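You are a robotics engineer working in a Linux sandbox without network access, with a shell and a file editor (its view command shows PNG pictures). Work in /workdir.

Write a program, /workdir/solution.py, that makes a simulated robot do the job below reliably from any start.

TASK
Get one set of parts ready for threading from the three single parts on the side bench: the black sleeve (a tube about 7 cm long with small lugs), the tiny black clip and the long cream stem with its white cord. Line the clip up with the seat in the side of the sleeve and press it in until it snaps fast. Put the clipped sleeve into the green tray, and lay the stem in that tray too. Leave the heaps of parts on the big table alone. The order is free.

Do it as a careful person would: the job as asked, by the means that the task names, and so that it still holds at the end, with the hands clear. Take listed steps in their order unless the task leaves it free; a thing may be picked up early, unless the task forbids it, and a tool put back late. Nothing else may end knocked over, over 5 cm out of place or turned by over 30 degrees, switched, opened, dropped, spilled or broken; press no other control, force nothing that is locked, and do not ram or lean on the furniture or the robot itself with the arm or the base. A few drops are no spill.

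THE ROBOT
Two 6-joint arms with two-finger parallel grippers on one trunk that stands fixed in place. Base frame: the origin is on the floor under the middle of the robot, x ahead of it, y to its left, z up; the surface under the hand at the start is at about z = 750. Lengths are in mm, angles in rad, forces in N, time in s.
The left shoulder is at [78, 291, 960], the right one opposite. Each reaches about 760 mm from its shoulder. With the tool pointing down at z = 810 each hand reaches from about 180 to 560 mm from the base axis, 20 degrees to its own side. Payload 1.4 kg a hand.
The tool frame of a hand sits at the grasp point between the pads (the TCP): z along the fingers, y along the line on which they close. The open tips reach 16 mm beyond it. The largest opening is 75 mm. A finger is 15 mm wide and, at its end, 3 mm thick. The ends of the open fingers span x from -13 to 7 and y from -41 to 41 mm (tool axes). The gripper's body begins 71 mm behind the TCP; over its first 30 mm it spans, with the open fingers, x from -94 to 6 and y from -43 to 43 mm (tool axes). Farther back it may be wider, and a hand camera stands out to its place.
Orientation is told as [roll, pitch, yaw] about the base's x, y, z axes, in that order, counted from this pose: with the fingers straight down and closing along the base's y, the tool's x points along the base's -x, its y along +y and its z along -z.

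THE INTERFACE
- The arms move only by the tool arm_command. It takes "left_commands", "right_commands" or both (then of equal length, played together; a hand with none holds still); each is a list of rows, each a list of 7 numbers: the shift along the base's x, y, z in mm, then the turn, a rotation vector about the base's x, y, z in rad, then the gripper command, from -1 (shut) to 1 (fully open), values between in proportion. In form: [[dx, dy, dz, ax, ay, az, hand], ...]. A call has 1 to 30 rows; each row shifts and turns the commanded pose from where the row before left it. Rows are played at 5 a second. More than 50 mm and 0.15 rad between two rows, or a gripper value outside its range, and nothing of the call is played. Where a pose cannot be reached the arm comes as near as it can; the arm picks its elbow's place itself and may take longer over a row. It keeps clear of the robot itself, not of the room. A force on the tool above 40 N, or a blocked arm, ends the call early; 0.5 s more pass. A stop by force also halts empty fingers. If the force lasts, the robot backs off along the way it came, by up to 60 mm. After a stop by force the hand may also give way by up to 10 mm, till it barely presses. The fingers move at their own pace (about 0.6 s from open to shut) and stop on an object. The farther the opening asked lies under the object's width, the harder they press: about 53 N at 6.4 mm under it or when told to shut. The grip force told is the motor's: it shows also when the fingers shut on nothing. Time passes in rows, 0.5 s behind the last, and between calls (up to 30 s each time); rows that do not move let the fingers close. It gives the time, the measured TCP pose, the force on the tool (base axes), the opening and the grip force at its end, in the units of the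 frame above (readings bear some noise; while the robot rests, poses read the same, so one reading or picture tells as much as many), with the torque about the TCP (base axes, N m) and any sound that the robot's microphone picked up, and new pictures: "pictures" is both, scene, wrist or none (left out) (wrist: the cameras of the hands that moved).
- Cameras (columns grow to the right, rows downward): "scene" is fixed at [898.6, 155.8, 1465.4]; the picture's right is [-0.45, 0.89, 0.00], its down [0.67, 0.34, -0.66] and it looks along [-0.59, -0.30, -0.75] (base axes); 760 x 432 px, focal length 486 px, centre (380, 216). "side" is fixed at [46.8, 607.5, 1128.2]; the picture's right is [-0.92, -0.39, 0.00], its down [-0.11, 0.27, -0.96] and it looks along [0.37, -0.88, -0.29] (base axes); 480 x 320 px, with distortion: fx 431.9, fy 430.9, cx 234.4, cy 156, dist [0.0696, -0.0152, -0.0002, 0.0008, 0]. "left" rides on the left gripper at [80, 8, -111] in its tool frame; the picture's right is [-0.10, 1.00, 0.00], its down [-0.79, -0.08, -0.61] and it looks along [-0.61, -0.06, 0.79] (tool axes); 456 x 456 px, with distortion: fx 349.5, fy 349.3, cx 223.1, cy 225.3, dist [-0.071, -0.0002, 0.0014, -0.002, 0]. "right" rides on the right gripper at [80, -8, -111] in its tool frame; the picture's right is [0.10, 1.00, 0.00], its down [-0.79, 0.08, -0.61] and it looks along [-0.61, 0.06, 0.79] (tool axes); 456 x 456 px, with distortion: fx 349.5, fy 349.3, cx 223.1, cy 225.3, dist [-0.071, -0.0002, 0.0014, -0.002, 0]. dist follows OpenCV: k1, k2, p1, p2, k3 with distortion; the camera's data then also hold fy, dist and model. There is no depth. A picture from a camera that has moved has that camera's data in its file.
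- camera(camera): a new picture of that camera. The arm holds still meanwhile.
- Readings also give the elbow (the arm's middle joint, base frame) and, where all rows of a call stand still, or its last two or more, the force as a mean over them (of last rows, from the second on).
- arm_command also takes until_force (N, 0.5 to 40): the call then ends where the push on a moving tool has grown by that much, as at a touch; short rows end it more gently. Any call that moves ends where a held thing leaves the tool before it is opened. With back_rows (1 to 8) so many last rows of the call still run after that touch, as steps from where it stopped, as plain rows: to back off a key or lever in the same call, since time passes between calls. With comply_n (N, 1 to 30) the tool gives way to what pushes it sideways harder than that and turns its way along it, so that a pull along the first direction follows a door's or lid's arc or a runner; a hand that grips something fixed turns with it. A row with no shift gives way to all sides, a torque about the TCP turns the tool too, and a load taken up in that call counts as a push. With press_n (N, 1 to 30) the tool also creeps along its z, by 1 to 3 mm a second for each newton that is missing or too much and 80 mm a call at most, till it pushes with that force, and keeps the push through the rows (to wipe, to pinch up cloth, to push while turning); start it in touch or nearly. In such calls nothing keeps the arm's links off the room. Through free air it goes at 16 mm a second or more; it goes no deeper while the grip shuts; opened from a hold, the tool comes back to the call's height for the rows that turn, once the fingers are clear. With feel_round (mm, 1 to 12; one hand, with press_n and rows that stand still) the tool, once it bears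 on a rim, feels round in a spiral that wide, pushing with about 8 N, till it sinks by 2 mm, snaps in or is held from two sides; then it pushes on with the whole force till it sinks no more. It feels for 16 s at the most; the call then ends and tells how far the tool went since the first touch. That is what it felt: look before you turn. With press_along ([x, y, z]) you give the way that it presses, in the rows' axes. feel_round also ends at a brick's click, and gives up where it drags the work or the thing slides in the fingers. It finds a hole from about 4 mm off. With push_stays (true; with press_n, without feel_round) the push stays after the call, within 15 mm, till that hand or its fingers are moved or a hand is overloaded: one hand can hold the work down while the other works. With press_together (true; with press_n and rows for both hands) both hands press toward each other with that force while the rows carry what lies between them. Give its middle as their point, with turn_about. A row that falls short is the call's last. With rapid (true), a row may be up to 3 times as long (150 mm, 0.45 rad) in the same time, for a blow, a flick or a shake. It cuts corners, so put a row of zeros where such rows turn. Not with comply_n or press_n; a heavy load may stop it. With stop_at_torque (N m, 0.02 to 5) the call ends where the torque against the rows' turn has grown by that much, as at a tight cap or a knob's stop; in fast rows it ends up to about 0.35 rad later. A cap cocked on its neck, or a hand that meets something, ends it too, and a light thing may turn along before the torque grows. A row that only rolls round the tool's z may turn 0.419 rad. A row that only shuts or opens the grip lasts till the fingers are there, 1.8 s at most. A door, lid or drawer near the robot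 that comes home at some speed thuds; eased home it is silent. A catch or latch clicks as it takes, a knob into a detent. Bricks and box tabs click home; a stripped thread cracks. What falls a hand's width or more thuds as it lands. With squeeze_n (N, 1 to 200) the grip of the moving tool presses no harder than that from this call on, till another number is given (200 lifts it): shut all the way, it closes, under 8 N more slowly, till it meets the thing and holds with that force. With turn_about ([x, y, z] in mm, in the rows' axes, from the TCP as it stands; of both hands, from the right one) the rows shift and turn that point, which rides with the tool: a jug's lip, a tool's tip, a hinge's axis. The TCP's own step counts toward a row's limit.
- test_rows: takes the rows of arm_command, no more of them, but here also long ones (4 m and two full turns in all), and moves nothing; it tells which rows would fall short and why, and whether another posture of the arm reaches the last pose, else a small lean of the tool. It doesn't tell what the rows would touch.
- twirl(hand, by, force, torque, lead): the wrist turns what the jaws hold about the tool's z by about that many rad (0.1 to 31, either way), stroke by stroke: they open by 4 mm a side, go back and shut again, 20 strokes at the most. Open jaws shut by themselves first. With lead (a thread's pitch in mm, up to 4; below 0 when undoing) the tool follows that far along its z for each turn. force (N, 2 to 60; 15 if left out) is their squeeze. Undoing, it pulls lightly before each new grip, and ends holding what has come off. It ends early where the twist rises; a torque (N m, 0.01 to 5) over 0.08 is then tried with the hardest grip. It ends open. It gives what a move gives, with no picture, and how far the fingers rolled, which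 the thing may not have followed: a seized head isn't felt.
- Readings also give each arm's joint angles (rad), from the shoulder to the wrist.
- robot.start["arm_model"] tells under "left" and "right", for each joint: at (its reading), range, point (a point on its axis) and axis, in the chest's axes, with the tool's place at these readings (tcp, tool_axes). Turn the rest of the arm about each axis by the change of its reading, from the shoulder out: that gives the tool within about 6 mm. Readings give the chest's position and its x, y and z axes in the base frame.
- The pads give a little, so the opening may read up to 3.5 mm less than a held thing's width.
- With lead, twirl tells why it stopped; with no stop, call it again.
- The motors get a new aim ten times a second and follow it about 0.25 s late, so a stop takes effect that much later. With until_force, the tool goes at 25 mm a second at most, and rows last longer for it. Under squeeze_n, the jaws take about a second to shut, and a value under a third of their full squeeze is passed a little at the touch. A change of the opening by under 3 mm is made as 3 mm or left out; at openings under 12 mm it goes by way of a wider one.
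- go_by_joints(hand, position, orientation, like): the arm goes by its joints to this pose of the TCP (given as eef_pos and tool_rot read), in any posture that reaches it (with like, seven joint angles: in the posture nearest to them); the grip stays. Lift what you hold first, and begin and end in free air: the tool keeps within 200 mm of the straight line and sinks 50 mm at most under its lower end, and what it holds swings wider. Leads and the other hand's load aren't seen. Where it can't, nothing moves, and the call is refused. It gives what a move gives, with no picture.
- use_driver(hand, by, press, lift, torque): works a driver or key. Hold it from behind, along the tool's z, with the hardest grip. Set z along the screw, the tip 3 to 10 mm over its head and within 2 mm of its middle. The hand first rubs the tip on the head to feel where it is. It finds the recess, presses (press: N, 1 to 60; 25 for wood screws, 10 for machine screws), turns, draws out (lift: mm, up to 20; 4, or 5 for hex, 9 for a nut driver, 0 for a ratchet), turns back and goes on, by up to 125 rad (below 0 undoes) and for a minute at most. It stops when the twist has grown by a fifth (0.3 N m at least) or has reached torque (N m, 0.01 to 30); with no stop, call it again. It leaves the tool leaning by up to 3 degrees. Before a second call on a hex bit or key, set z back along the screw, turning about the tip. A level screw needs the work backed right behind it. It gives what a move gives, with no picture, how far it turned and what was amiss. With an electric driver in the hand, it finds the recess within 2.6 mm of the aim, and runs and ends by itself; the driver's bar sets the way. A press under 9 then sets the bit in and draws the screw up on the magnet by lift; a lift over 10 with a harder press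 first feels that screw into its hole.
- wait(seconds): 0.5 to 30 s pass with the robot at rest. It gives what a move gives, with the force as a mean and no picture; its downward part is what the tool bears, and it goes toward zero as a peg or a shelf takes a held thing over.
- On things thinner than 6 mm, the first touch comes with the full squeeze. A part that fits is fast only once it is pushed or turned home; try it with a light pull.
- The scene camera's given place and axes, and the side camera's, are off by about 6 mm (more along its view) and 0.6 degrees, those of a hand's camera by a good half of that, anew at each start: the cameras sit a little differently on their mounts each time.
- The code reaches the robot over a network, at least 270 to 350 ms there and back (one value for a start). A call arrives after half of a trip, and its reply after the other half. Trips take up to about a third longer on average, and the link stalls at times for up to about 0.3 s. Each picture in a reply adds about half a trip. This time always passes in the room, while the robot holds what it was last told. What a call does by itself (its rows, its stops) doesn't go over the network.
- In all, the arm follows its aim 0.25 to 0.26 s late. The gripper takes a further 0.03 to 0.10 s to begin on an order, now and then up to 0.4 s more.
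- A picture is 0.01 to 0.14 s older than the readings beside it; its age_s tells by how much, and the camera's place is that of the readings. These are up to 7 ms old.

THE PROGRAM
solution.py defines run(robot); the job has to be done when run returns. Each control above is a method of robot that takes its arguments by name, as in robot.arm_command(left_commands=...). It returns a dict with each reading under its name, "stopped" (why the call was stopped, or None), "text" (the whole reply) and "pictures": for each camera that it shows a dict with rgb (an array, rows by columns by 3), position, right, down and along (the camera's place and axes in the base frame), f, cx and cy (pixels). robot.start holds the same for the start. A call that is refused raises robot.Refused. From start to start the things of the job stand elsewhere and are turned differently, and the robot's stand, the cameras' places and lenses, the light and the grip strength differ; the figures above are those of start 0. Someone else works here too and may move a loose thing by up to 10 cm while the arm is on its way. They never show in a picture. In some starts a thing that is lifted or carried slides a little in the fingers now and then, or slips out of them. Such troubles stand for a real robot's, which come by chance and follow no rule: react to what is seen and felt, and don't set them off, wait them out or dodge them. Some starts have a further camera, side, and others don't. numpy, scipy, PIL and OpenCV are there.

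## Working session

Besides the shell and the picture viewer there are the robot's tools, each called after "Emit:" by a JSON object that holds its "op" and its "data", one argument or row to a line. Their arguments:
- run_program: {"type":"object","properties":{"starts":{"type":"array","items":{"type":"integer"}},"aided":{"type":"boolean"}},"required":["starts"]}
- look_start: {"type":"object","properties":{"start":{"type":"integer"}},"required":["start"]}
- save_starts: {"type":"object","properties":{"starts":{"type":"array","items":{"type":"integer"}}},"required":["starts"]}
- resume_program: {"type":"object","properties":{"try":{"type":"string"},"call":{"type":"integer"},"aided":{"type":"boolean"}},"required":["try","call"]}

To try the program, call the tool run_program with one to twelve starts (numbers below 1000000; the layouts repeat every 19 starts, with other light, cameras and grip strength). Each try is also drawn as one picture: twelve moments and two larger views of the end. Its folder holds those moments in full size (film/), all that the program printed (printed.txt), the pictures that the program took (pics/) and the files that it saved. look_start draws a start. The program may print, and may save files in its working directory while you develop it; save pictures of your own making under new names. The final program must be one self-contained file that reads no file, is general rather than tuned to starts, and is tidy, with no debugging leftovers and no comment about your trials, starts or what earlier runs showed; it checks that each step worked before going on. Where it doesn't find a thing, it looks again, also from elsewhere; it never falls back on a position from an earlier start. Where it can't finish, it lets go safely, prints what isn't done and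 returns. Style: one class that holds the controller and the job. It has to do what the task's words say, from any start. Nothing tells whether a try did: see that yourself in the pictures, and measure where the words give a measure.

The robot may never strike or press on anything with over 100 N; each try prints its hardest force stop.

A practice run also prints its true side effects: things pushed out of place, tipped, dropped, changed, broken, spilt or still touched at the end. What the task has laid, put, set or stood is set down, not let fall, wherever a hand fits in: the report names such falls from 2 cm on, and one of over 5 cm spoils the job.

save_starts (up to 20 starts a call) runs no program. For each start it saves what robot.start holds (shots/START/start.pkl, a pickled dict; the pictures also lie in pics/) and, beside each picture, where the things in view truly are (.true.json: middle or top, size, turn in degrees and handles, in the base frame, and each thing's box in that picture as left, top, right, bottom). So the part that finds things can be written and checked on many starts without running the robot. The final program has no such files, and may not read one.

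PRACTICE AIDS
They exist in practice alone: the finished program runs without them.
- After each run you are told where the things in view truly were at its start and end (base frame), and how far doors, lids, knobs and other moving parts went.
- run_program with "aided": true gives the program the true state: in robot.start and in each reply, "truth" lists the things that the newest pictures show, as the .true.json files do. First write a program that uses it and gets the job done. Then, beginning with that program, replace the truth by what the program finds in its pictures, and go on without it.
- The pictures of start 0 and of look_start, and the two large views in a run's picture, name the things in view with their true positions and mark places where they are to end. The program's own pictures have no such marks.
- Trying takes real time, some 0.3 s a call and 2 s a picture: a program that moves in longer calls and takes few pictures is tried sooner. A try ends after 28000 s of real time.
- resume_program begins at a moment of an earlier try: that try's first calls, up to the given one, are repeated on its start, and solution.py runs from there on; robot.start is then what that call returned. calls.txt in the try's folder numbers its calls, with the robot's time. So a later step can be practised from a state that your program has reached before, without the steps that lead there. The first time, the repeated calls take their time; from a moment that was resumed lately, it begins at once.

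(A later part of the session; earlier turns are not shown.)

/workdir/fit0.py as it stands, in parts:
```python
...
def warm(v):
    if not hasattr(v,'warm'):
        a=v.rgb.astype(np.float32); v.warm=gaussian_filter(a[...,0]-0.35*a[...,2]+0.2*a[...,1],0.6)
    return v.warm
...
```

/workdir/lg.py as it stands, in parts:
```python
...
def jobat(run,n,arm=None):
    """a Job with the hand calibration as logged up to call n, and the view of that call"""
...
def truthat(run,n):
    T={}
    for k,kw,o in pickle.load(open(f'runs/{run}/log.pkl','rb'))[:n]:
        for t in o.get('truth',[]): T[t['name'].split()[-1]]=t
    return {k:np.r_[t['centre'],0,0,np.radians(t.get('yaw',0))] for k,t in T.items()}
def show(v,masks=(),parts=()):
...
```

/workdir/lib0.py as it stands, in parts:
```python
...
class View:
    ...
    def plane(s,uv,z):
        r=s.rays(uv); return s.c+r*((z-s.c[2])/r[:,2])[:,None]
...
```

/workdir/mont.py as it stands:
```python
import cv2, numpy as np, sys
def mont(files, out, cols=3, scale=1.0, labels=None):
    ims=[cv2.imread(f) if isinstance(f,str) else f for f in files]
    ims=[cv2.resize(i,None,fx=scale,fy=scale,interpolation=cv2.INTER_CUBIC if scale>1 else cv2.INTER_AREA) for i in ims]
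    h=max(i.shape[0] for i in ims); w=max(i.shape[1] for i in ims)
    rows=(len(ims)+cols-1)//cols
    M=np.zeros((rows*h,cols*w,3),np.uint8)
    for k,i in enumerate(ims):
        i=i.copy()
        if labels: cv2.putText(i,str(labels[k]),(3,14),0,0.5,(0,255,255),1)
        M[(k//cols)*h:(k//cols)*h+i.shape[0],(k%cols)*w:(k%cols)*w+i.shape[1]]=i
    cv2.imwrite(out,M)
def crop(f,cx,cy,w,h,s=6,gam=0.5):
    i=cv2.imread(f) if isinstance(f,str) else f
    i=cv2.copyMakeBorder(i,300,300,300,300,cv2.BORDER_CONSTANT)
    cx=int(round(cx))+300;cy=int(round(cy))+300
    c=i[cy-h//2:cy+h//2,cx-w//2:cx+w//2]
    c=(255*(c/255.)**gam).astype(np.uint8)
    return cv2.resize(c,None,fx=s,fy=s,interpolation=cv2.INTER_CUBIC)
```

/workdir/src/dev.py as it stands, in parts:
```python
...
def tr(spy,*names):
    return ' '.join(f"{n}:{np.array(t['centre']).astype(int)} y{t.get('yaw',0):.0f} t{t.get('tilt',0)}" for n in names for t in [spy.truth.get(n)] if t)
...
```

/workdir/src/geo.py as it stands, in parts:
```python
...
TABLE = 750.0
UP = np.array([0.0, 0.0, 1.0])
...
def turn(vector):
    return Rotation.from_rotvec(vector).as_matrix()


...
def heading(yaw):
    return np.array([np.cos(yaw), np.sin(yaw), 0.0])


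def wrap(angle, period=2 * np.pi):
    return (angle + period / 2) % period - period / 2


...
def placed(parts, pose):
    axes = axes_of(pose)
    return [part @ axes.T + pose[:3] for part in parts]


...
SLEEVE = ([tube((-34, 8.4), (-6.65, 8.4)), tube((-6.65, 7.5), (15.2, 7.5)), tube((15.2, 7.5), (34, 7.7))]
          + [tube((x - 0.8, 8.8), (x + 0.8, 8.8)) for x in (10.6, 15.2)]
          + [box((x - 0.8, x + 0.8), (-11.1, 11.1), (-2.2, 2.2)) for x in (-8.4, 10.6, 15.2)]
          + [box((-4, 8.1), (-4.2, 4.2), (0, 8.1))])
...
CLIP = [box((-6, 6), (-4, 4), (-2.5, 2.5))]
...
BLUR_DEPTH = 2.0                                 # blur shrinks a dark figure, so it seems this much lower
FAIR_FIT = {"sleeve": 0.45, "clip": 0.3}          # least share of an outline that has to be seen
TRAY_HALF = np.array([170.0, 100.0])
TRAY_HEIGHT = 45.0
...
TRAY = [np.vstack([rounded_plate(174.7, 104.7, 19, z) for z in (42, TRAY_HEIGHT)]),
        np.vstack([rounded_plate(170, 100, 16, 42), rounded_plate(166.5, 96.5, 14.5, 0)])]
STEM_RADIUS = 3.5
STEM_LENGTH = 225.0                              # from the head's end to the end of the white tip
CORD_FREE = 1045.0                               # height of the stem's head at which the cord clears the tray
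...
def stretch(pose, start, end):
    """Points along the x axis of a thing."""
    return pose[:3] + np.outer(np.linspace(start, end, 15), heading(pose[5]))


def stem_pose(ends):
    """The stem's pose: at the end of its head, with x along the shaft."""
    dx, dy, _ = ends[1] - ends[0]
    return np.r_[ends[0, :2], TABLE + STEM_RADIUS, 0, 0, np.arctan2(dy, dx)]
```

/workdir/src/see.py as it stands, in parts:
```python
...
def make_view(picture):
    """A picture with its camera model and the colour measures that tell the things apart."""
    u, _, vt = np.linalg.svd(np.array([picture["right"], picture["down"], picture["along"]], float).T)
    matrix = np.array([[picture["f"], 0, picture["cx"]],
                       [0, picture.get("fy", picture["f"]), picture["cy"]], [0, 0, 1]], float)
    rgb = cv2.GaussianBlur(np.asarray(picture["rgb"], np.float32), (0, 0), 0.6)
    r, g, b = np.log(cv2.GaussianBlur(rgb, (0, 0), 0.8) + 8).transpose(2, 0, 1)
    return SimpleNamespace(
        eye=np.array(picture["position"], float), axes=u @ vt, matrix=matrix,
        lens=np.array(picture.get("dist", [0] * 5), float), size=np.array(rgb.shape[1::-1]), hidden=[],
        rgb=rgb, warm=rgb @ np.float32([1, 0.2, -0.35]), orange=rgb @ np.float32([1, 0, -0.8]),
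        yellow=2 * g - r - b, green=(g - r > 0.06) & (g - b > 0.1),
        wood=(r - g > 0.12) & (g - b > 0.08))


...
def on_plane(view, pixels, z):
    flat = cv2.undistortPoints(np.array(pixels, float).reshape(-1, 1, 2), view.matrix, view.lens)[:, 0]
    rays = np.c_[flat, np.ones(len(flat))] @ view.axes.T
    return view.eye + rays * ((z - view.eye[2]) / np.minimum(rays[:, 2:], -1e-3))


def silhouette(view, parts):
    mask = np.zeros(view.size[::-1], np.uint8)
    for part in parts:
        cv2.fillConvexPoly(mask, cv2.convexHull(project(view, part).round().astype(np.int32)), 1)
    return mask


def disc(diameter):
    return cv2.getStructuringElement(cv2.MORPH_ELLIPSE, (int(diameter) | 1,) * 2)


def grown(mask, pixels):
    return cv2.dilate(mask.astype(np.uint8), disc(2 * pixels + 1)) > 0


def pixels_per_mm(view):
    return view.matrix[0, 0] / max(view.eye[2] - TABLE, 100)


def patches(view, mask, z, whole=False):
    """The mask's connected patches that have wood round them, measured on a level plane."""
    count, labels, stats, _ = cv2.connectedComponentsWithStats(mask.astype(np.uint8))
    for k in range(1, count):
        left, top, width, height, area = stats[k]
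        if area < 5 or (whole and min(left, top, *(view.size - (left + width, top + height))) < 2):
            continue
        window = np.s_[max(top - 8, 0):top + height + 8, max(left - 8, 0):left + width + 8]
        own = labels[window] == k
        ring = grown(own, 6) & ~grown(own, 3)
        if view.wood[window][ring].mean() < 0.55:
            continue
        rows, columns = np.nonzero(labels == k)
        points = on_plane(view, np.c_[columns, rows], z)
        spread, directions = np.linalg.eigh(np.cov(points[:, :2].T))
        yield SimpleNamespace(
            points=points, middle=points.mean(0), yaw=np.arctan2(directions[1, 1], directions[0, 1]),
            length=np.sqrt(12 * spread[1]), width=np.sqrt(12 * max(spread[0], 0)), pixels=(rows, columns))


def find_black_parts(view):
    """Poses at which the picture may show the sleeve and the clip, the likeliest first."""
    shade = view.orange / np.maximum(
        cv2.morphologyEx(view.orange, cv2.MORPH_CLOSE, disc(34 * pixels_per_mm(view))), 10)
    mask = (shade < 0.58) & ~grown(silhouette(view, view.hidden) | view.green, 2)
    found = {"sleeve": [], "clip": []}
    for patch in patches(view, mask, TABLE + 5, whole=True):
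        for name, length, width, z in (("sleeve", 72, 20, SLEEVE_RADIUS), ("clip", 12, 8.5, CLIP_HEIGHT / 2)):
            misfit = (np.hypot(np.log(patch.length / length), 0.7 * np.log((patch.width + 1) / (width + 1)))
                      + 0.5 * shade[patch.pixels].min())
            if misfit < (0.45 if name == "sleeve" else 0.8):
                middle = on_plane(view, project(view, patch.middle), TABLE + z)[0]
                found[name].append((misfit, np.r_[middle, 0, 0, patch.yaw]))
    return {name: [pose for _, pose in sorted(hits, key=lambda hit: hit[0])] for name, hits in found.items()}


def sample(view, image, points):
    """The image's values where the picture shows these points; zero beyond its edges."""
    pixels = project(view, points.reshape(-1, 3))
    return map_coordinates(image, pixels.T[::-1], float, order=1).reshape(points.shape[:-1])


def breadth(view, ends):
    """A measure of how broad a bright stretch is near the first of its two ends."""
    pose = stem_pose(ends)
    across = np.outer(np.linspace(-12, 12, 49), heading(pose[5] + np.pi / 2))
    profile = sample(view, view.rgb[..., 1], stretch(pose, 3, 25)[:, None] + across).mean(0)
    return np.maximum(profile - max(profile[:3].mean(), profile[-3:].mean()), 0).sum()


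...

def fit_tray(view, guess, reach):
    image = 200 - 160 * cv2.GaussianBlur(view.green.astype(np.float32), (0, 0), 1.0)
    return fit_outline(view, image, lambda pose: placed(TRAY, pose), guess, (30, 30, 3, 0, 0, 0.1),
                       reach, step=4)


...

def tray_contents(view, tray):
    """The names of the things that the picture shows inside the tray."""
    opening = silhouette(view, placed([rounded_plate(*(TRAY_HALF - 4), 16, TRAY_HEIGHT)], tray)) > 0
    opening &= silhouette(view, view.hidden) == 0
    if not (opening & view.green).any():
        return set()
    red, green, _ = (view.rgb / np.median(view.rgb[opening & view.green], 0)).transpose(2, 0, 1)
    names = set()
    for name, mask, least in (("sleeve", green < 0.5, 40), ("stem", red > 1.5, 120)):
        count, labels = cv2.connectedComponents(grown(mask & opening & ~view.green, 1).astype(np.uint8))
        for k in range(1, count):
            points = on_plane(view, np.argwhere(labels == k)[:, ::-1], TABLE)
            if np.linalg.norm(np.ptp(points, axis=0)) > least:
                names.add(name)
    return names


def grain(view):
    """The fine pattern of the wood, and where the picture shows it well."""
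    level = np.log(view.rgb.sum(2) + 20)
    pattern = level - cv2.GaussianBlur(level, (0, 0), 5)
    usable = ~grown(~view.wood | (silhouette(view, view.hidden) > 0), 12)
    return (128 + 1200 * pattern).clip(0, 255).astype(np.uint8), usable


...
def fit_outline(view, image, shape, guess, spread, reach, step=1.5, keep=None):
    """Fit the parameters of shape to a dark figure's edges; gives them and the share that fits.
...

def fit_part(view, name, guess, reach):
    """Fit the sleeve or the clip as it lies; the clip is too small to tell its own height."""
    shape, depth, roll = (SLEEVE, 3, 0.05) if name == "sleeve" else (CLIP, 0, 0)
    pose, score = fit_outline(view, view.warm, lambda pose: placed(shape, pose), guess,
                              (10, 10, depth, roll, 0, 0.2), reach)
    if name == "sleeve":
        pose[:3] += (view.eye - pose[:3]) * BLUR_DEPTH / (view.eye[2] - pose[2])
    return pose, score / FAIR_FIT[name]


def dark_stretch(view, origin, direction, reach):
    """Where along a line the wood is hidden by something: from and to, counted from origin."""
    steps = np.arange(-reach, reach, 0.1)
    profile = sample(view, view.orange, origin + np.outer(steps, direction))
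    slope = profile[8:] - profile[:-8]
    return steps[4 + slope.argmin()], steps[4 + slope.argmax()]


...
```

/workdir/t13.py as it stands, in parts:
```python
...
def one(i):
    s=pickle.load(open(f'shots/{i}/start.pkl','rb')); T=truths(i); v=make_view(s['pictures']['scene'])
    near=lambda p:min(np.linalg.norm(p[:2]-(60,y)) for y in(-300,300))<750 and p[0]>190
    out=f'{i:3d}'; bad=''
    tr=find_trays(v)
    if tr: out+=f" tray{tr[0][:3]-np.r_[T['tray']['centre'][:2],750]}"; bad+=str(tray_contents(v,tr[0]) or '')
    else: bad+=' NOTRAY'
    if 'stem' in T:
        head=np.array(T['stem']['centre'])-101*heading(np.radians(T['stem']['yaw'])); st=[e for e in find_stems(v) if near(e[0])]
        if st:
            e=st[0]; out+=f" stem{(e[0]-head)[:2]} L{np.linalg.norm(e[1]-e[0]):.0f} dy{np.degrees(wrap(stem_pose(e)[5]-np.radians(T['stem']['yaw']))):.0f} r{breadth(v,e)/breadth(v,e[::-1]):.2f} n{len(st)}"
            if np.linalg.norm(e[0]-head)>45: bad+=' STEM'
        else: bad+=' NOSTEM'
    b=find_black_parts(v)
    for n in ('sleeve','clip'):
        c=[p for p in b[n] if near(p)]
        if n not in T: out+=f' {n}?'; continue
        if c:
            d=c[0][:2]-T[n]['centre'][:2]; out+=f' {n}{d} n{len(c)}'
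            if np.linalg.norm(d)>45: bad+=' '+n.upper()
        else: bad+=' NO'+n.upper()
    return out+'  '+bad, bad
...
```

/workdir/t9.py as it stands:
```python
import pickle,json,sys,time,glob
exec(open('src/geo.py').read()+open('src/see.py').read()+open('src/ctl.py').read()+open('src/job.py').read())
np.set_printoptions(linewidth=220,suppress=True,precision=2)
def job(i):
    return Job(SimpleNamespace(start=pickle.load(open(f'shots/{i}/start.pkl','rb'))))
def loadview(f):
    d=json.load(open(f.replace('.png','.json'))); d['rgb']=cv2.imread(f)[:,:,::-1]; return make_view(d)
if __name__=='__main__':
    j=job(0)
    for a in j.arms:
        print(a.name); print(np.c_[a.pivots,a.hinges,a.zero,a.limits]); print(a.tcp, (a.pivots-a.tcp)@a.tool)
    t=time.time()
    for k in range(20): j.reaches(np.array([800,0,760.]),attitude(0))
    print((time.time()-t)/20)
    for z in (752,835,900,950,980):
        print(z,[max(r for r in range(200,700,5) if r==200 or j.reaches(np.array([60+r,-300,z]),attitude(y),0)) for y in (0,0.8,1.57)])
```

View /workdir/v/a.png

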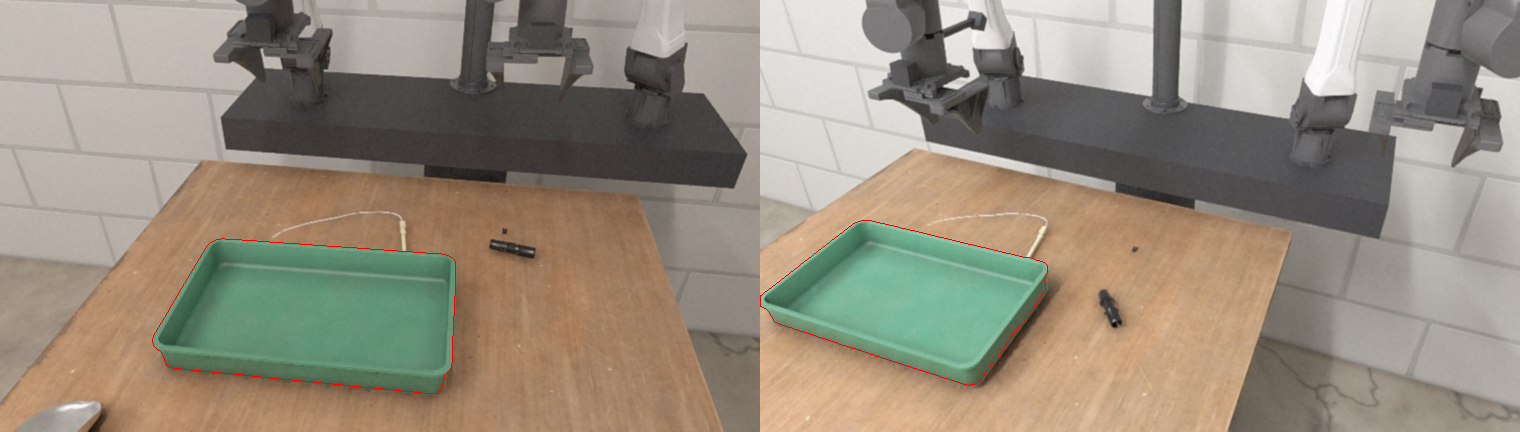

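```bash
cd /workdir && cp -r src old/src_037 && python3 - <<'EOF'
s=open('src/see.py').read(); g=open('src/geo.py').read()
def rep(s,a,b):
    assert s.count(a)==1,(s.count(a),a); return s.replace(a,b)
def between(s,a,b,new):
    i=s.index(a); k=s.index(b,i); return s[:i]+new+s[k:]
s=rep(s,'''        yellow=2 * g - r - b, green=(g - r > 0.06) & (g - b > 0.1),
        wood=(r - g > 0.12) & (g - b > 0.08))''','''        bright=g, yellow=2 * g - r - b, green=(g - r > 0.12) & (g - b > 0.05),
        wood=(r - g > np.clip(0.4 * np.percentile(r - g, 85), 0.04, 0.12)) & (g - b > 0.08))''')
s=between(s,'def breadth(','def fit_tray(','''def cream_stretches(view):
    """The two ends of each straight cream-coloured stretch on the wood, the longest first."""
    scale = pixels_per_mm(view)
    bright, yellow = (cv2.morphologyEx(cv2.GaussianBlur(image, (0, 0), max(0.5, scale)), cv2.MORPH_TOPHAT,
                                       disc(22 * scale)) for image in (view.bright, view.yellow))
    mask = (bright > 0.17) & (yellow > 0.045) & ~grown(silhouette(view, view.hidden) | view.green, 2)
    stretches = []
    for patch in sorted(patches(view, mask, TABLE + STEM_RADIUS), key=lambda patch: -patch.length):
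        if 35 < patch.length < 260 and patch.width < min(18, patch.length / 3):
            along = (patch.points - patch.middle) @ heading(patch.yaw)
            stretches.append(patch.middle + np.outer([along.min(), along.max()], heading(patch.yaw)))
    return stretches


def breadth(view, pose, start, end):
    """A measure of how broad the bright thing is that lies along this part of the pose's x axis."""
    across = np.outer(np.linspace(-12, 12, 49), heading(pose[5] + np.pi / 2))
    profile = sample(view, view.rgb[..., 1], stretch(pose, start, end)[:, None] + across).mean(0)
    return np.maximum(profile / max(profile[:3].mean(), profile[-3:].mean(), 1) - 1, 0).sum() + 1e-6


def find_stems(view):
    """Poses at which the picture may show the stem; one end has to lie in the open.

    The head is broader than the shaft and ends in the thin cord; the other end goes on in the white tip.
    """
    shown = ~grown(silhouette(view, view.hidden) | view.green, 2) & (view.bright > np.median(view.bright[view.wood]) - 0.7)
    stems = []
    for ends in cream_stretches(view):
        verdicts = []
        for pose in (stem_pose(ends), stem_pose(ends[::-1])):
            if sample(view, shown, stretch(pose, -20, 0)).min() > 0.5:
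                shaft = min(np.linalg.norm(ends[1] - ends[0]) - 25, 35)
                headness = (breadth(view, pose, 3, 22) - breadth(view, pose, -18, -5)) / breadth(view, pose, shaft, shaft + 20)
                turned = pose + np.r_[SHAFT_LENGTH * heading(pose[5]), 0, 0, np.pi]
                verdicts.append((abs(headness - 0.8), pose if headness > 0.8 else turned, headness))
        if verdicts:
            stems.append(max(verdicts, key=lambda verdict: verdict[0])[1]); view.dbg=[v[2] for v in verdicts] if len(stems)==1 else view.dbg
    return stems


def find_trays(view):
    """The pose of the tray in a list, if the picture shows at least one end of it."""
    mask = cv2.morphologyEx(view.green.astype(np.uint8), cv2.MORPH_OPEN, disc(5))
    _, labels, stats, _ = cv2.connectedComponentsWithStats(mask)
    shown = silhouette(view, view.hidden) == 0

    def overlap(pose, patch):
        covered = (silhouette(view, placed(TRAY, pose)) > 0) & shown
        return np.count_nonzero(covered & patch) / np.count_nonzero(covered | patch)

    for k in 1 + np.argsort(-stats[1:, cv2.CC_STAT_AREA])[:2]:
        patch, guesses = labels == k, []
        points = on_plane(view, np.argwhere(patch)[::7, ::-1], TABLE + TRAY_HEIGHT)[:, :2]
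        for yaw in np.arange(0, np.pi, np.pi / 24):
            axes = turn(yaw * UP)[:2, :2]
            low, high = (points @ axes).min(0) + TRAY_HALF + 5, (points @ axes).max(0) - TRAY_HALF - 5
            guesses += [np.r_[axes @ middle, TABLE + 2, 0, 0, yaw] for middle in itertools.product(*zip(low, high))]
        pose, score = fit_tray(view, max(guesses, key=lambda guess: overlap(guess, patch)), 25)
        if score > 0.3 and overlap(pose, patch) > 0.65:
            return [pose]
    return []


''')
s=between(s,'def tray_contents(','def grain(','''def tray_contents(view):
    """The names of the things that the picture shows with the tray's green round them."""
    green = cv2.morphologyEx(view.green.astype(np.uint8), cv2.MORPH_OPEN, disc(5))
    if not green.any():
        return set()
    red, shade, _ = (view.rgb / np.median(view.rgb[view.green], 0)).transpose(2, 0, 1)
    inside = cv2.morphologyEx(green, cv2.MORPH_CLOSE, disc(30 * pixels_per_mm(view))) > 0
    inside &= ~view.green & ~grown(silhouette(view, view.hidden), 3)
    names = set()
    for name, mask, length, width in (("sleeve", shade < 0.6, 40, 10), ("stem", red > 1.35, 80, 4)):
        for patch in patches(view, grown(mask & inside, 1), TABLE + 6, ground=view.green):
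            if patch.length > length and patch.width > width:
                names.add(name)
    return names


''')
s=rep(s,'''def patches(view, mask, z, whole=False):
    """The mask's connected patches that have wood round them, measured on a level plane."""''','''def patches(view, mask, z, ground, whole=False):
    """The mask's connected patches that have the ground round them, measured on a level plane."""''')
s=rep(s,"if view.wood[window][ring].mean() < 0.55:","if ground[window][ring].mean() < 0.55:")
s=rep(s,"patches(view, mask, TABLE + 5, whole=True)","patches(view, mask, TABLE + 5, view.wood, whole=True)")
s=rep(s,"patches(view, mask, TABLE + STEM_RADIUS)","patches(view, mask, TABLE + STEM_RADIUS, view.wood)")
s=rep(s,"ground=view.green","view.green")
s=between(s,'def fit_part(','def dark_stretch(','''def fit_part(view, name, guess, reach):
    """Fit the sleeve or the clip as it lies; gives its pose and a score that is above 1 for a fair fit.

    White highlights on the sleeve are dimmed first. The clip is too small to tell its own height.
    """
    if name == "clip":
        pose, share = fit_outline(view, view.warm, lambda pose: placed(CLIP, pose), guess,
                                  (10, 10, 0, 0, 0, 0.2), reach)
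        return pose, share / 0.22
    matte = np.minimum(view.warm, 1.3 * view.orange * view.warm[view.wood].sum() / max(view.orange[view.wood].sum(), 1))
    pose, share = fit_outline(view, matte, lambda pose: placed(SLEEVE, pose), guess, (10, 10, 3, 0.05, 0, 0.2), reach)
    pose[:3] += (view.eye - pose[:3]) * BLUR_DEPTH / (view.eye[2] - pose[2])
    return pose, share / 0.55


''')
g=rep(g,'''FAIR_FIT = {"sleeve": 0.45, "clip": 0.3}          # least share of an outline that has to be seen
''','')
g=rep(g,'''STEM_LENGTH = 225.0 ''','''SHAFT_LENGTH = 202.0                             # the stem's cream part
STEM_LENGTH = 225.0 ''')
open('src/see.py','w').write(s); open('src/geo.py','w').write(g)
t=open('t13.py').read()
t=t.replace("tray_contents(v,tr[0])","tray_contents(v)").replace("if near(e[0])]","if near(e)]")
t=between(t,"            e=st[0]","        else: bad+=' NOSTEM'",'''            e=st[0]; out+=f" stem{(e[:2]-head[:2])} dy{np.degrees(wrap(e[5]-np.radians(T['stem']['yaw']))):.0f} h{[round(float(h),2) for h in getattr(v,'dbg',[])]} n{len(st)}"
            if np.linalg.norm(e[:3]-head)>45: bad+=' STEM'
''')
open('t13.py','w').write(t)
EOF
OMP_NUM_THREADS=1 python3 t13.py all | cut -c1-150
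```

```text
  0 tray[-7.  0.  3.] stem[-14.  -4.] dy1 h[1.43] n1 sleeve[-7.  1.] n1 clip[-6.  1.] n2  
  1 tray[-1. -8.  2.] stem[ -5. -11.] dy0 h[1.46] n1 sleeve[ -1. -11.] n1 clip[ -2. -11.] n1  
  2 tray[  2. -14.  11.] stem[ -9. -13.] dy-0 h[1.27] n1 sleeve[ -3. -12.] n1 clip[ -4. -12.] n1  
  3 tray[-5. -8.  2.] stem[-17. -11.] dy2 h[1.46] n1 sleeve[-6. -5.] n1 clip[-6. -6.] n1  
  4 tray[ 0. -1. -4.] stem[3. 0.] dy-1 h[1.54] n1 sleeve[12. -2.] n1 clip[13. -1.] n2  
  5 tray[ -3. -13.   1.] stem[ -8. -14.] dy1 h[1.32] n1 sleeve[-3. -9.] n1 clip[ -2. -10.] n1  
  6 tray[-2.  4.  5.] stem[-5.  2.] dy1 h[1.77] n1 sleeve[-3.  7.] n1 clip[-1.  7.] n2  
  7 tray[ -5. -10.   3.] stem[ -7. -14.] dy-2 h[0.88] n1 sleeve[ 2. -8.] n1 clip[-2. -9.] n1  {'sleeve'}
  8 tray[  2. -18.   4.] stem[ -0. -22.] dy3 h[0.84] n1 sleeve[ 3. -7.] n1 clip[  4. -11.] n1  
  9 tray[-4.  1.  5.] stem[-11.   4.] dy-1 h[1.29] n1 sleeve[-6.  3.] n1 clip[-5.  4.] n1  
 10 tray[-7.  1. -6.] stem[-4. -2.] dy-2 h[1.29] n1 sleeve[ 7. -6.] n1 clip[ 7. -7.] n1  
 11 tray[ 1. -3.  3.] stem[-1. -3.] dy-0 h[1.42] n1 sleeve[ 2. -1.] n1 clip[ 1. -1.] n2  
 12 tray[13.  1. 12.] stem[2. 4.] dy-1 h[1.29] n1 sleeve[10.  5.] n1 clip[9. 5.] n2  
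 13 tray[-13.   6.  -2.] stem[-18.   4.] dy0 h[1.4] n1 sleeve[-11.   6.] n1 clip[-11.   6.] n2  
 14 tray[8. 7. 6.] stem[-3.  5.] dy0 h[1.34] n1 sleeve[ 2. 10.] n1 clip[1. 8.] n2  
 15 tray[-1.  6.  0.] stem[-3.  8.] dy-1 h[1.12] n1 sleeve[7. 7.] n1 clip[9. 8.] n1  
 16 tray[11. 11. -5.] stem[19. 14.] dy-2 h[0.97] n1 sleeve[28. 20.] n1 clip[27. 21.] n1  
 17 tray[-12.  -2.   8.] stem[-17.  -2.] dy-1 h[1.21] n1 sleeve[-16.  -3.] n1 clip[-17.  -2.] n4  
 18 tray[6. 6. 3.] stem[3. 0.] dy1 h[1.73] n1 sleeve[6. 5.] n1 clip[7. 4.] n1  
100 tray[-6. -1. -3.] stem[-4.  1.] dy2 h[1.13] n1 sleeve[-7.  9.] n1 clip[-3.  7.] n2  
101 tray[-3.  1.  5.] stem[-6. -4.] dy0 h[1.67] n1 sleeve[-4. -3.] n1 clip[-5. -3.] n1  
102 tray[4. 4. 1.] stem[4. 5.] dy-2 h[1.08] n1 sleeve[13.  8.] n1 clip[10. 10.] n1  
103 tray[  3. -10.  -4.] stem[  3. -13.] dy-0 h[1.47] n1 sleeve[ 12. -12.] n1 clip[ 12. -12.] n3  
104 tray[ -2. -12.   3.] stem[ -5. -15.] dy1 h[1.27] n1 sleeve[  2. -10.] n1 clip[  3. -12.] n1  
105 tray[-4.  9.  5.] stem[-11.   7.] dy0 h[1.22] n1 sleeve[-6. 12.] n1   NOCLIP
106 tray[10.  6.  4.] stem[8. 0.] dy-1 h[1.02] n1 sleeve[3. 2.] n1 clip[13.  8.] n1  
107 tray[ 6.  3. -3.] stem[5. 3.] dy-1 h[1.32] n1 sleeve[17.  2.] n1 clip[17.  3.] n2  
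108 tray[-3. -8. 11.] stem[-15.  -5.] dy-0 h[1.31] n1 sleeve[-7. -4.] n1 clip[-9. -4.] n2  
109 tray[-5. -1. 10.] stem[-31.  -7.] dy-0 h[1.23] n1 sleeve[-18.   1.] n1 clip[-20.  -1.] n1  
110 tray[ 8. -3. -3.] stem[10. -4.] dy-0 h[1.43] n1 sleeve[13. -5.] n1 clip[16. -5.] n3  
111 tray[-1. -1.  9.] stem[-10. -14.] dy-3 h[1.15] n1 sleeve[-6. -3.] n1 clip[-6. -5.] n1  
112 tray[ 8. -3. -8.] stem[15. -0.] dy-2 h[1.04] n1 sleeve[26.  1.] n1 clip[23.  2.] n3  
113 tray[-21.   3.   7.] stem[-42.   3.] dy-2 h[1.41] n1 sleeve[-25.   6.] n1 clip[-29.   7.] n1  
114 tray[  6. -10.  -6.] stem[ 9. -7.] dy2 h[1.07] n1 sleeve[19.  1.] n1 clip[17. -3.] n1  
115 tray[-2.  2. 10.] stem[-14.   9.] dy-2 h[1.24] n1 sleeve[-6.  8.] n2 clip[-6.  9.] n3  
116 tray[-0. -3.  3.] stem[-7. -5.] dy0 h[1.51] n1 sleeve[ 5. -0.] n1 clip[ 6. -0.] n1  
117 tray[-5.  2. -5.] stem[-3.  0.] dy1 h[1.16] n1 sleeve[4. 6.] n1 clip[4. 5.] n1  
118 tray[ 8. -3.  6.] stem[ 3. -1.] dy-1 h[1.23] n1 sleeve[10. -2.] n1 clip[10. -1.] n2  
119 tray[ 8. -7. 11.] stem[ -2. -13.] dy0 h[1.39] n1 sleeve[ 7. -8.] n1 clip?  
120 tray[-1. -4. 11.] stem[-11.  -1.] dy-1 h[1.55] n1 sleeve[-8. -1.] n1 clip[-7.  1.] n1  
121 tray[ 2. 12. -1.] stem[ 3. 12.] dy-1 h[1.11] n1 sleeve[ 8. 17.] n1 clip[ 7. 17.] n2  
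122 tray[-6. -3. -0.] stem[-10.  -5.] dy1 h[1.65] n1 sleeve[ 2. -0.] n1 clip[ 1. -1.] n1  
123 tray[-0.  8.  0.] stem[-2.  8.] dy-1 h[1.25] n1 sleeve[ 3. 10.] n1 clip[3. 9.] n2  
124 tray[-1. 10. 14.] stem[-29.  17.] dy-2 h[1.5] n1 sleeve[-18.  18.] n1 clip[-17.  20.] n1  
125 tray[ -5. -11.   7.] stem[ -8. -18.] dy-1 h[0.99] n1 sleeve[-10. -18.] n1 clip[ -6. -16.] n1  
126 tray[12. -4.  7.] stem[-4. -4.] dy-1 h[1.37] n1 sleeve[10. -4.] n1 clip[ 9. -4.] n1  
127 tray[  7. -12.  -4.] stem[  7. -11.] dy2 h[1.37] n1 sleeve[14. -3.] n2 clip[16. -5.] n3  
128 tray[ 6. -9. -9.] stem[  9. -10.] dy1 h[1.7] n1 sleeve[17. -6.] n1 clip[18. -8.] n1  
129 tray[-8. -2. -4.] stem[-4.  2.] dy1 h[1.32] n1 sleeve[-1.  5.] n1 clip[3. 4.] n1  
130 tray[ 2. -7.  1.] stem[ 3. -9.] dy-1 h[1.03] n1 sleeve[ 8. -7.] n1 clip[ 7. -7.] n2  
131 tray[-7. -3. 11.] stem[-8. -5.] dy0 h[0.87] n1 sleeve[-8. -8.] n1 clip[-8. -6.] n3  
132 tray[-2. -6.  8.] stem[-18. -14.] dy2 h[1.25] n1 sleeve[-4. -2.] n1 clip[-8. -4.] n1  
133 tray[ 5. -1.  8.] stem[-7.  1.] dy-1 h[1.33] n1 sleeve[2. 1.] n1 clip[2. 1.] n1  
134 tray[13. 16. -5.] stem[ 7. 19.] dy-3 h[0.92] n1 sleeve[5. 9.] n1 clip[ 7. 13.] n1  
135 tray[ 5. -9. 17.] stem[-24.   0.] dy-2 h[1.43] n1 sleeve[-6.  1.] n1 clip[-11.   2.] n1  
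136 tray[-0.  8. 11.] stem[-17.   5.] dy-0 h[1.6] n1 sleeve[-9. 11.] n1 clip[-10.  10.] n1  
137 tray[ 3.  6. -0.] stem[-1.  5.] dy-1 h[1.24] n1 sleeve[6. 3.] n1 clip[7. 2.] n3  
138 tray[5. 4. 2.] sleeve[ 3. 14.] n2 clip[ 6. 11.] n6   NOSTEM
139 tray[ 0.  0. -1.] stem[2. 5.] dy2 h[1.28] n1 sleeve[ 4. 11.] n1 clip[4. 8.] n3  
140 tray[6. 0. 3.] stem[ 5. -4.] dy-2 h[1.32] n1 sleeve[13.  1.] n1 clip[12.  3.] n1  
141 tray[ 13. -10.  14.] stem[-11.  -0.] dy-2 h[1.33] n1 sleeve[ 6. -2.] n1 clip[ 1. -0.] n1  
142 tray[ 3.  3. 12.] stem[-12.   1.] dy0 h[1.2] n1 sleeve[-4.  5.] n1 clip[-4.  5.] n1  
143 tray[ 0.  5. -2.] stem[196.  37.] dy178 h[0.73] n1 sleeve[-7.  0.] n2 clip[-6.  4.] n3   STEM
144 tray[-1.  8. -3.] stem[-1.  6.] dy-1 h[1.12] n1 sleeve[4. 5.] n1 clip[1. 7.] n3  
145 tray[ 7. -4.  4.] stem[ -2. -12.] dy2 h[1.06] n1 sleeve[ 8. -3.] n1 clip[ 6. -6.] n1  
146 tray[ 9.  0. -1.] stem[ 7. -3.] dy-2 h[1.6] n1 sleeve[16.  5.] n1 clip[20. -8.] n1  
147 tray[-3.  7. -2.] stem[-5.  4.] dy-1 h[1.24] n1 sleeve[1. 2.] n1 clip[1. 1.] n3  
148 tray[-14.   5.   7.] stem[-31.   5.] dy-2 h[1.37] n1 sleeve[-16.   7.] n1 clip[-20.   8.] n1  
149 tray[ -9. -15.  -1.] stem[ -8. -19.] dy-1 h[0.96] n1 sleeve[ -5. -19.] n1 clip[ -6. -19.] n3  
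150 tray[4. 5. 4.] stem[3. 3.] dy-1 h[1.0] n1 sleeve[8. 9.] n1 clip[7. 9.] n1  
151 tray[-2. -0.  3.] stem[-9. -2.] dy-0 h[1.44] n1 sleeve[-2. -2.] n2 clip?  
152 tray[ -1.  -4. -13.] stem[12.  3.] dy1 h[1.23] n1 sleeve[24.  9.] n1 clip[23.  3.] n1  
153 tray[ 5. -8. -0.] stem[  2. -11.] dy-1 h[1.64] n1 sleeve[ 14. -11.] n1 clip[ 13. -11.] n2  
154 tray[-10.  -4.   8.] stem[-22.  -5.] dy-0 h[1.33] n1 sleeve[-15.  -3.] n1 clip?  
155 tray[ -8. -11.   3.] stem[-16. -17.] dy2 h[1.23] n1 sleeve[-7. -6.] n2 clip?  
156 tray[ -1. -13.   5.] stem[ -0. -16.] dy1 h[1.33] n1 sleeve[ 1. -8.] n1 clip[  2. -12.] n3  
157 tray[-7. -6. -6.] stem[-5. -8.] dy-1 h[1.39] n1 sleeve[  3. -11.] n1 clip[  5. -10.] n3  
158 tray[-16. -11.  11.] stem[-34.  -8.] dy-1 h[1.92] n1 sleeve[-28. -10.] n1 clip[-28.  -8.] n1  
159 tray[-9.  8. -0.] stem[-8.  8.] dy-1 h[1.17] n1 sleeve[-2. 13.] n1 clip[-3. 14.] n1  
4 bad of 79
```

```bash
cd /workdir && cat > t16.py <<'EOF'
from lg import *
import re
from multiprocessing import Pool
np.set_printoptions(precision=0)
def one(x):
    run,n,kind=x; j,v=jobat(run,n); T=truthat(run,n)['stem']; head=T[:3]-101*heading(T[5])
    st=find_stems(v); cs=cream_stretches(v)
    return f"{run} {n} {kind} L{[int(np.linalg.norm(e[1]-e[0])) for e in cs]} "+(f"{st[0][:2]-head[:2]} dy{np.degrees(wrap(st[0][5]-T[5])):.0f} h{[round(float(h),2) for h in v.dbg]}" if st else 'NONE')
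X=[]
for d in sorted(sum((glob.glob(f'runs/{r}_start*') for r in sys.argv[1:]),[])):
    seen=set()
    for l in open(d+'/more.txt'):
        m=re.match(r'\[(\d+)\] \w (search stem|stem \[)',l)
        if m and int(m[1])>6 and m[1] not in seen and len(seen)<4: seen.add(m[1]); X.append((d[5:],int(m[1]),m[2][:6]))
print('\n'.join(Pool(2).map(one,X)))
EOF
OMP_NUM_THREADS=1 python3 t16.py 033 035 037
```

```text
035_start0 34 search L[211] [-14.  -4.] dy1 h[0.3, 1.43]
035_start0 37 stem [ L[186] [ 1. -4.] dy0 h[1.44]
035_start0 41 stem [ L[167] [ 1. -6.] dy-0 h[1.57]
035_start1 31 search L[205] [ -6. -11.] dy0 h[0.33, 1.31]
035_start1 34 stem [ L[204] [ 7. -5.] dy1 h[1.39]
035_start1 38 stem [ L[178] NONE
035_start11 33 search L[201] [-1. -3.] dy-0 h[1.53, 0.44]
035_start11 37 stem [ L[190] [ 3. -4.] dy0 h[0.43]
035_start11 40 stem [ L[189] [ 3. -5.] dy0 h[0.49]
035_start11 45 stem [ L[245] [ 12. -46.] dy0 h[0.97]
035_start15 37 search L[211] [-5.  7.] dy-1 h[0.31, 1.39]
035_start15 40 stem [ L[208] [1. 2.] dy1 h[1.59]
035_start15 44 stem [ L[176] NONE
035_start2 34 search L[209] [ -9. -13.] dy-0 h[0.38, 1.26]
035_start2 38 stem [ L[204] [2. 5.] dy0 h[1.25]
035_start2 43 stem [ L[214, 39] [197.  40.] dy-180 h[0.33, 0.2]
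035_start8 35 search L[207] [  5. -19.] dy2 h[0.43, 0.92]
035_start8 38 stem [ L[208] [1. 7.] dy1 h[1.32]
035_start8 46 stem [ L[210] [3. 5.] dy1 h[1.49]
035_start8 50 stem [ L[212] NONE
037_start10 56 search L[87] [-4. -2.] dy-1 h[1.55]
037_start10 102 search L[93] [-3. -3.] dy-1 h[1.37]
037_start10 148 search L[101] [-3. -4.] dy-1 h[1.39]
037_start10 195 search L[112] [-4. -1.] dy-2 h[1.24]
037_start12 37 search L[209] [3. 4.] dy-0 h[0.32, 1.41]
037_start12 46 stem [ L[209] [ 3. -2.] dy1 h[1.5]
037_start12 51 stem [ L[205] NONE
037_start13 33 search L[211] [-20.   4.] dy0 h[0.46, 1.45]
037_start13 37 stem [ L[175] [-2. 10.] dy1 h[1.37]
037_start13 41 stem [ L[161] NONE
037_start14 35 search L[210] [-3.  4.] dy0 h[0.27, 1.37]
037_start14 38 stem [ L[196] [-1. 12.] dy-0 h[1.34]
037_start14 42 stem [ L[165] NONE
037_start16 8 search L[89] NONE
037_start16 22 search L[100] NONE
037_start16 29 search L[99] NONE
037_start16 36 search L[103] NONE
037_start17 34 search L[204, 31] [-17.  -2.] dy-0 h[1.4, 0.35]
037_start17 38 stem [ L[174] [-1.  9.] dy-0 h[0.27]
037_start17 41 stem [ L[141] [ 1. 11.] dy-0 h[0.45]
037_start17 45 search L[204] [-18.  -0.] dy-0 h[1.28, 0.32]
037_start18 35 search L[206] [3. 0.] dy1 h[0.38, 1.79]
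037_start18 38 stem [ L[204] [ 2. -5.] dy-0 h[1.46]
037_start18 42 stem [ L[177] NONE
037_start3 33 search L[217] [-2. -7.] dy1 h[0.32, 1.06]
037_start3 36 stem [ L[192] [-1. -3.] dy-0 h[1.33]
037_start3 40 stem [ L[206] NONE
037_start4 35 search L[207] [2. 0.] dy-1 h[0.33, 1.52]
037_start4 38 stem [ L[206] [-2.  1.] dy-0 h[1.43]
037_start4 42 stem [ L[168] NONE
037_start6 32 search L[207] [-5.  3.] dy0 h[0.18, 1.72]
037_start6 35 stem [ L[180] NONE
037_start6 39 stem [ L[158] NONE
037_start9 16 search L[109] [-11.   4.] dy-1 h[1.33]
037_start9 22 search L[109] [-11.   4.] dy-1 h[1.29]
037_start9 28 search L[108] [-11.   4.] dy-1 h[1.31]
037_start9 34 search L[109] [-11.   4.] dy-1 h[1.29]
```

```bash
cd /workdir && cat > t12.py <<'EOF'
from lg import *
ims=[]
for run,n in [('035_start11',45),('035_start2',43),('037_start6',35),('037_start16',8)]:
    j,v=jobat(run,n); scale=pixels_per_mm(v)
    bright, yellow = (cv2.morphologyEx(cv2.GaussianBlur(image, (0, 0), max(0.5, scale)), cv2.MORPH_TOPHAT, disc(22 * scale)) for image in (v.bright, v.yellow))
    g=lambda a,k:(a*k).clip(0,255).astype(np.uint8)[...,None].repeat(3,2)
    ims.append([show(v,[silhouette(v,v.hidden)]),g(yellow,1200),g(bright,400)])
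mont([r[k] for k in range(3) for r in ims],'v/a.png',4,0.75)
EOF
python3 t12.py
```

```text
(no output)
```

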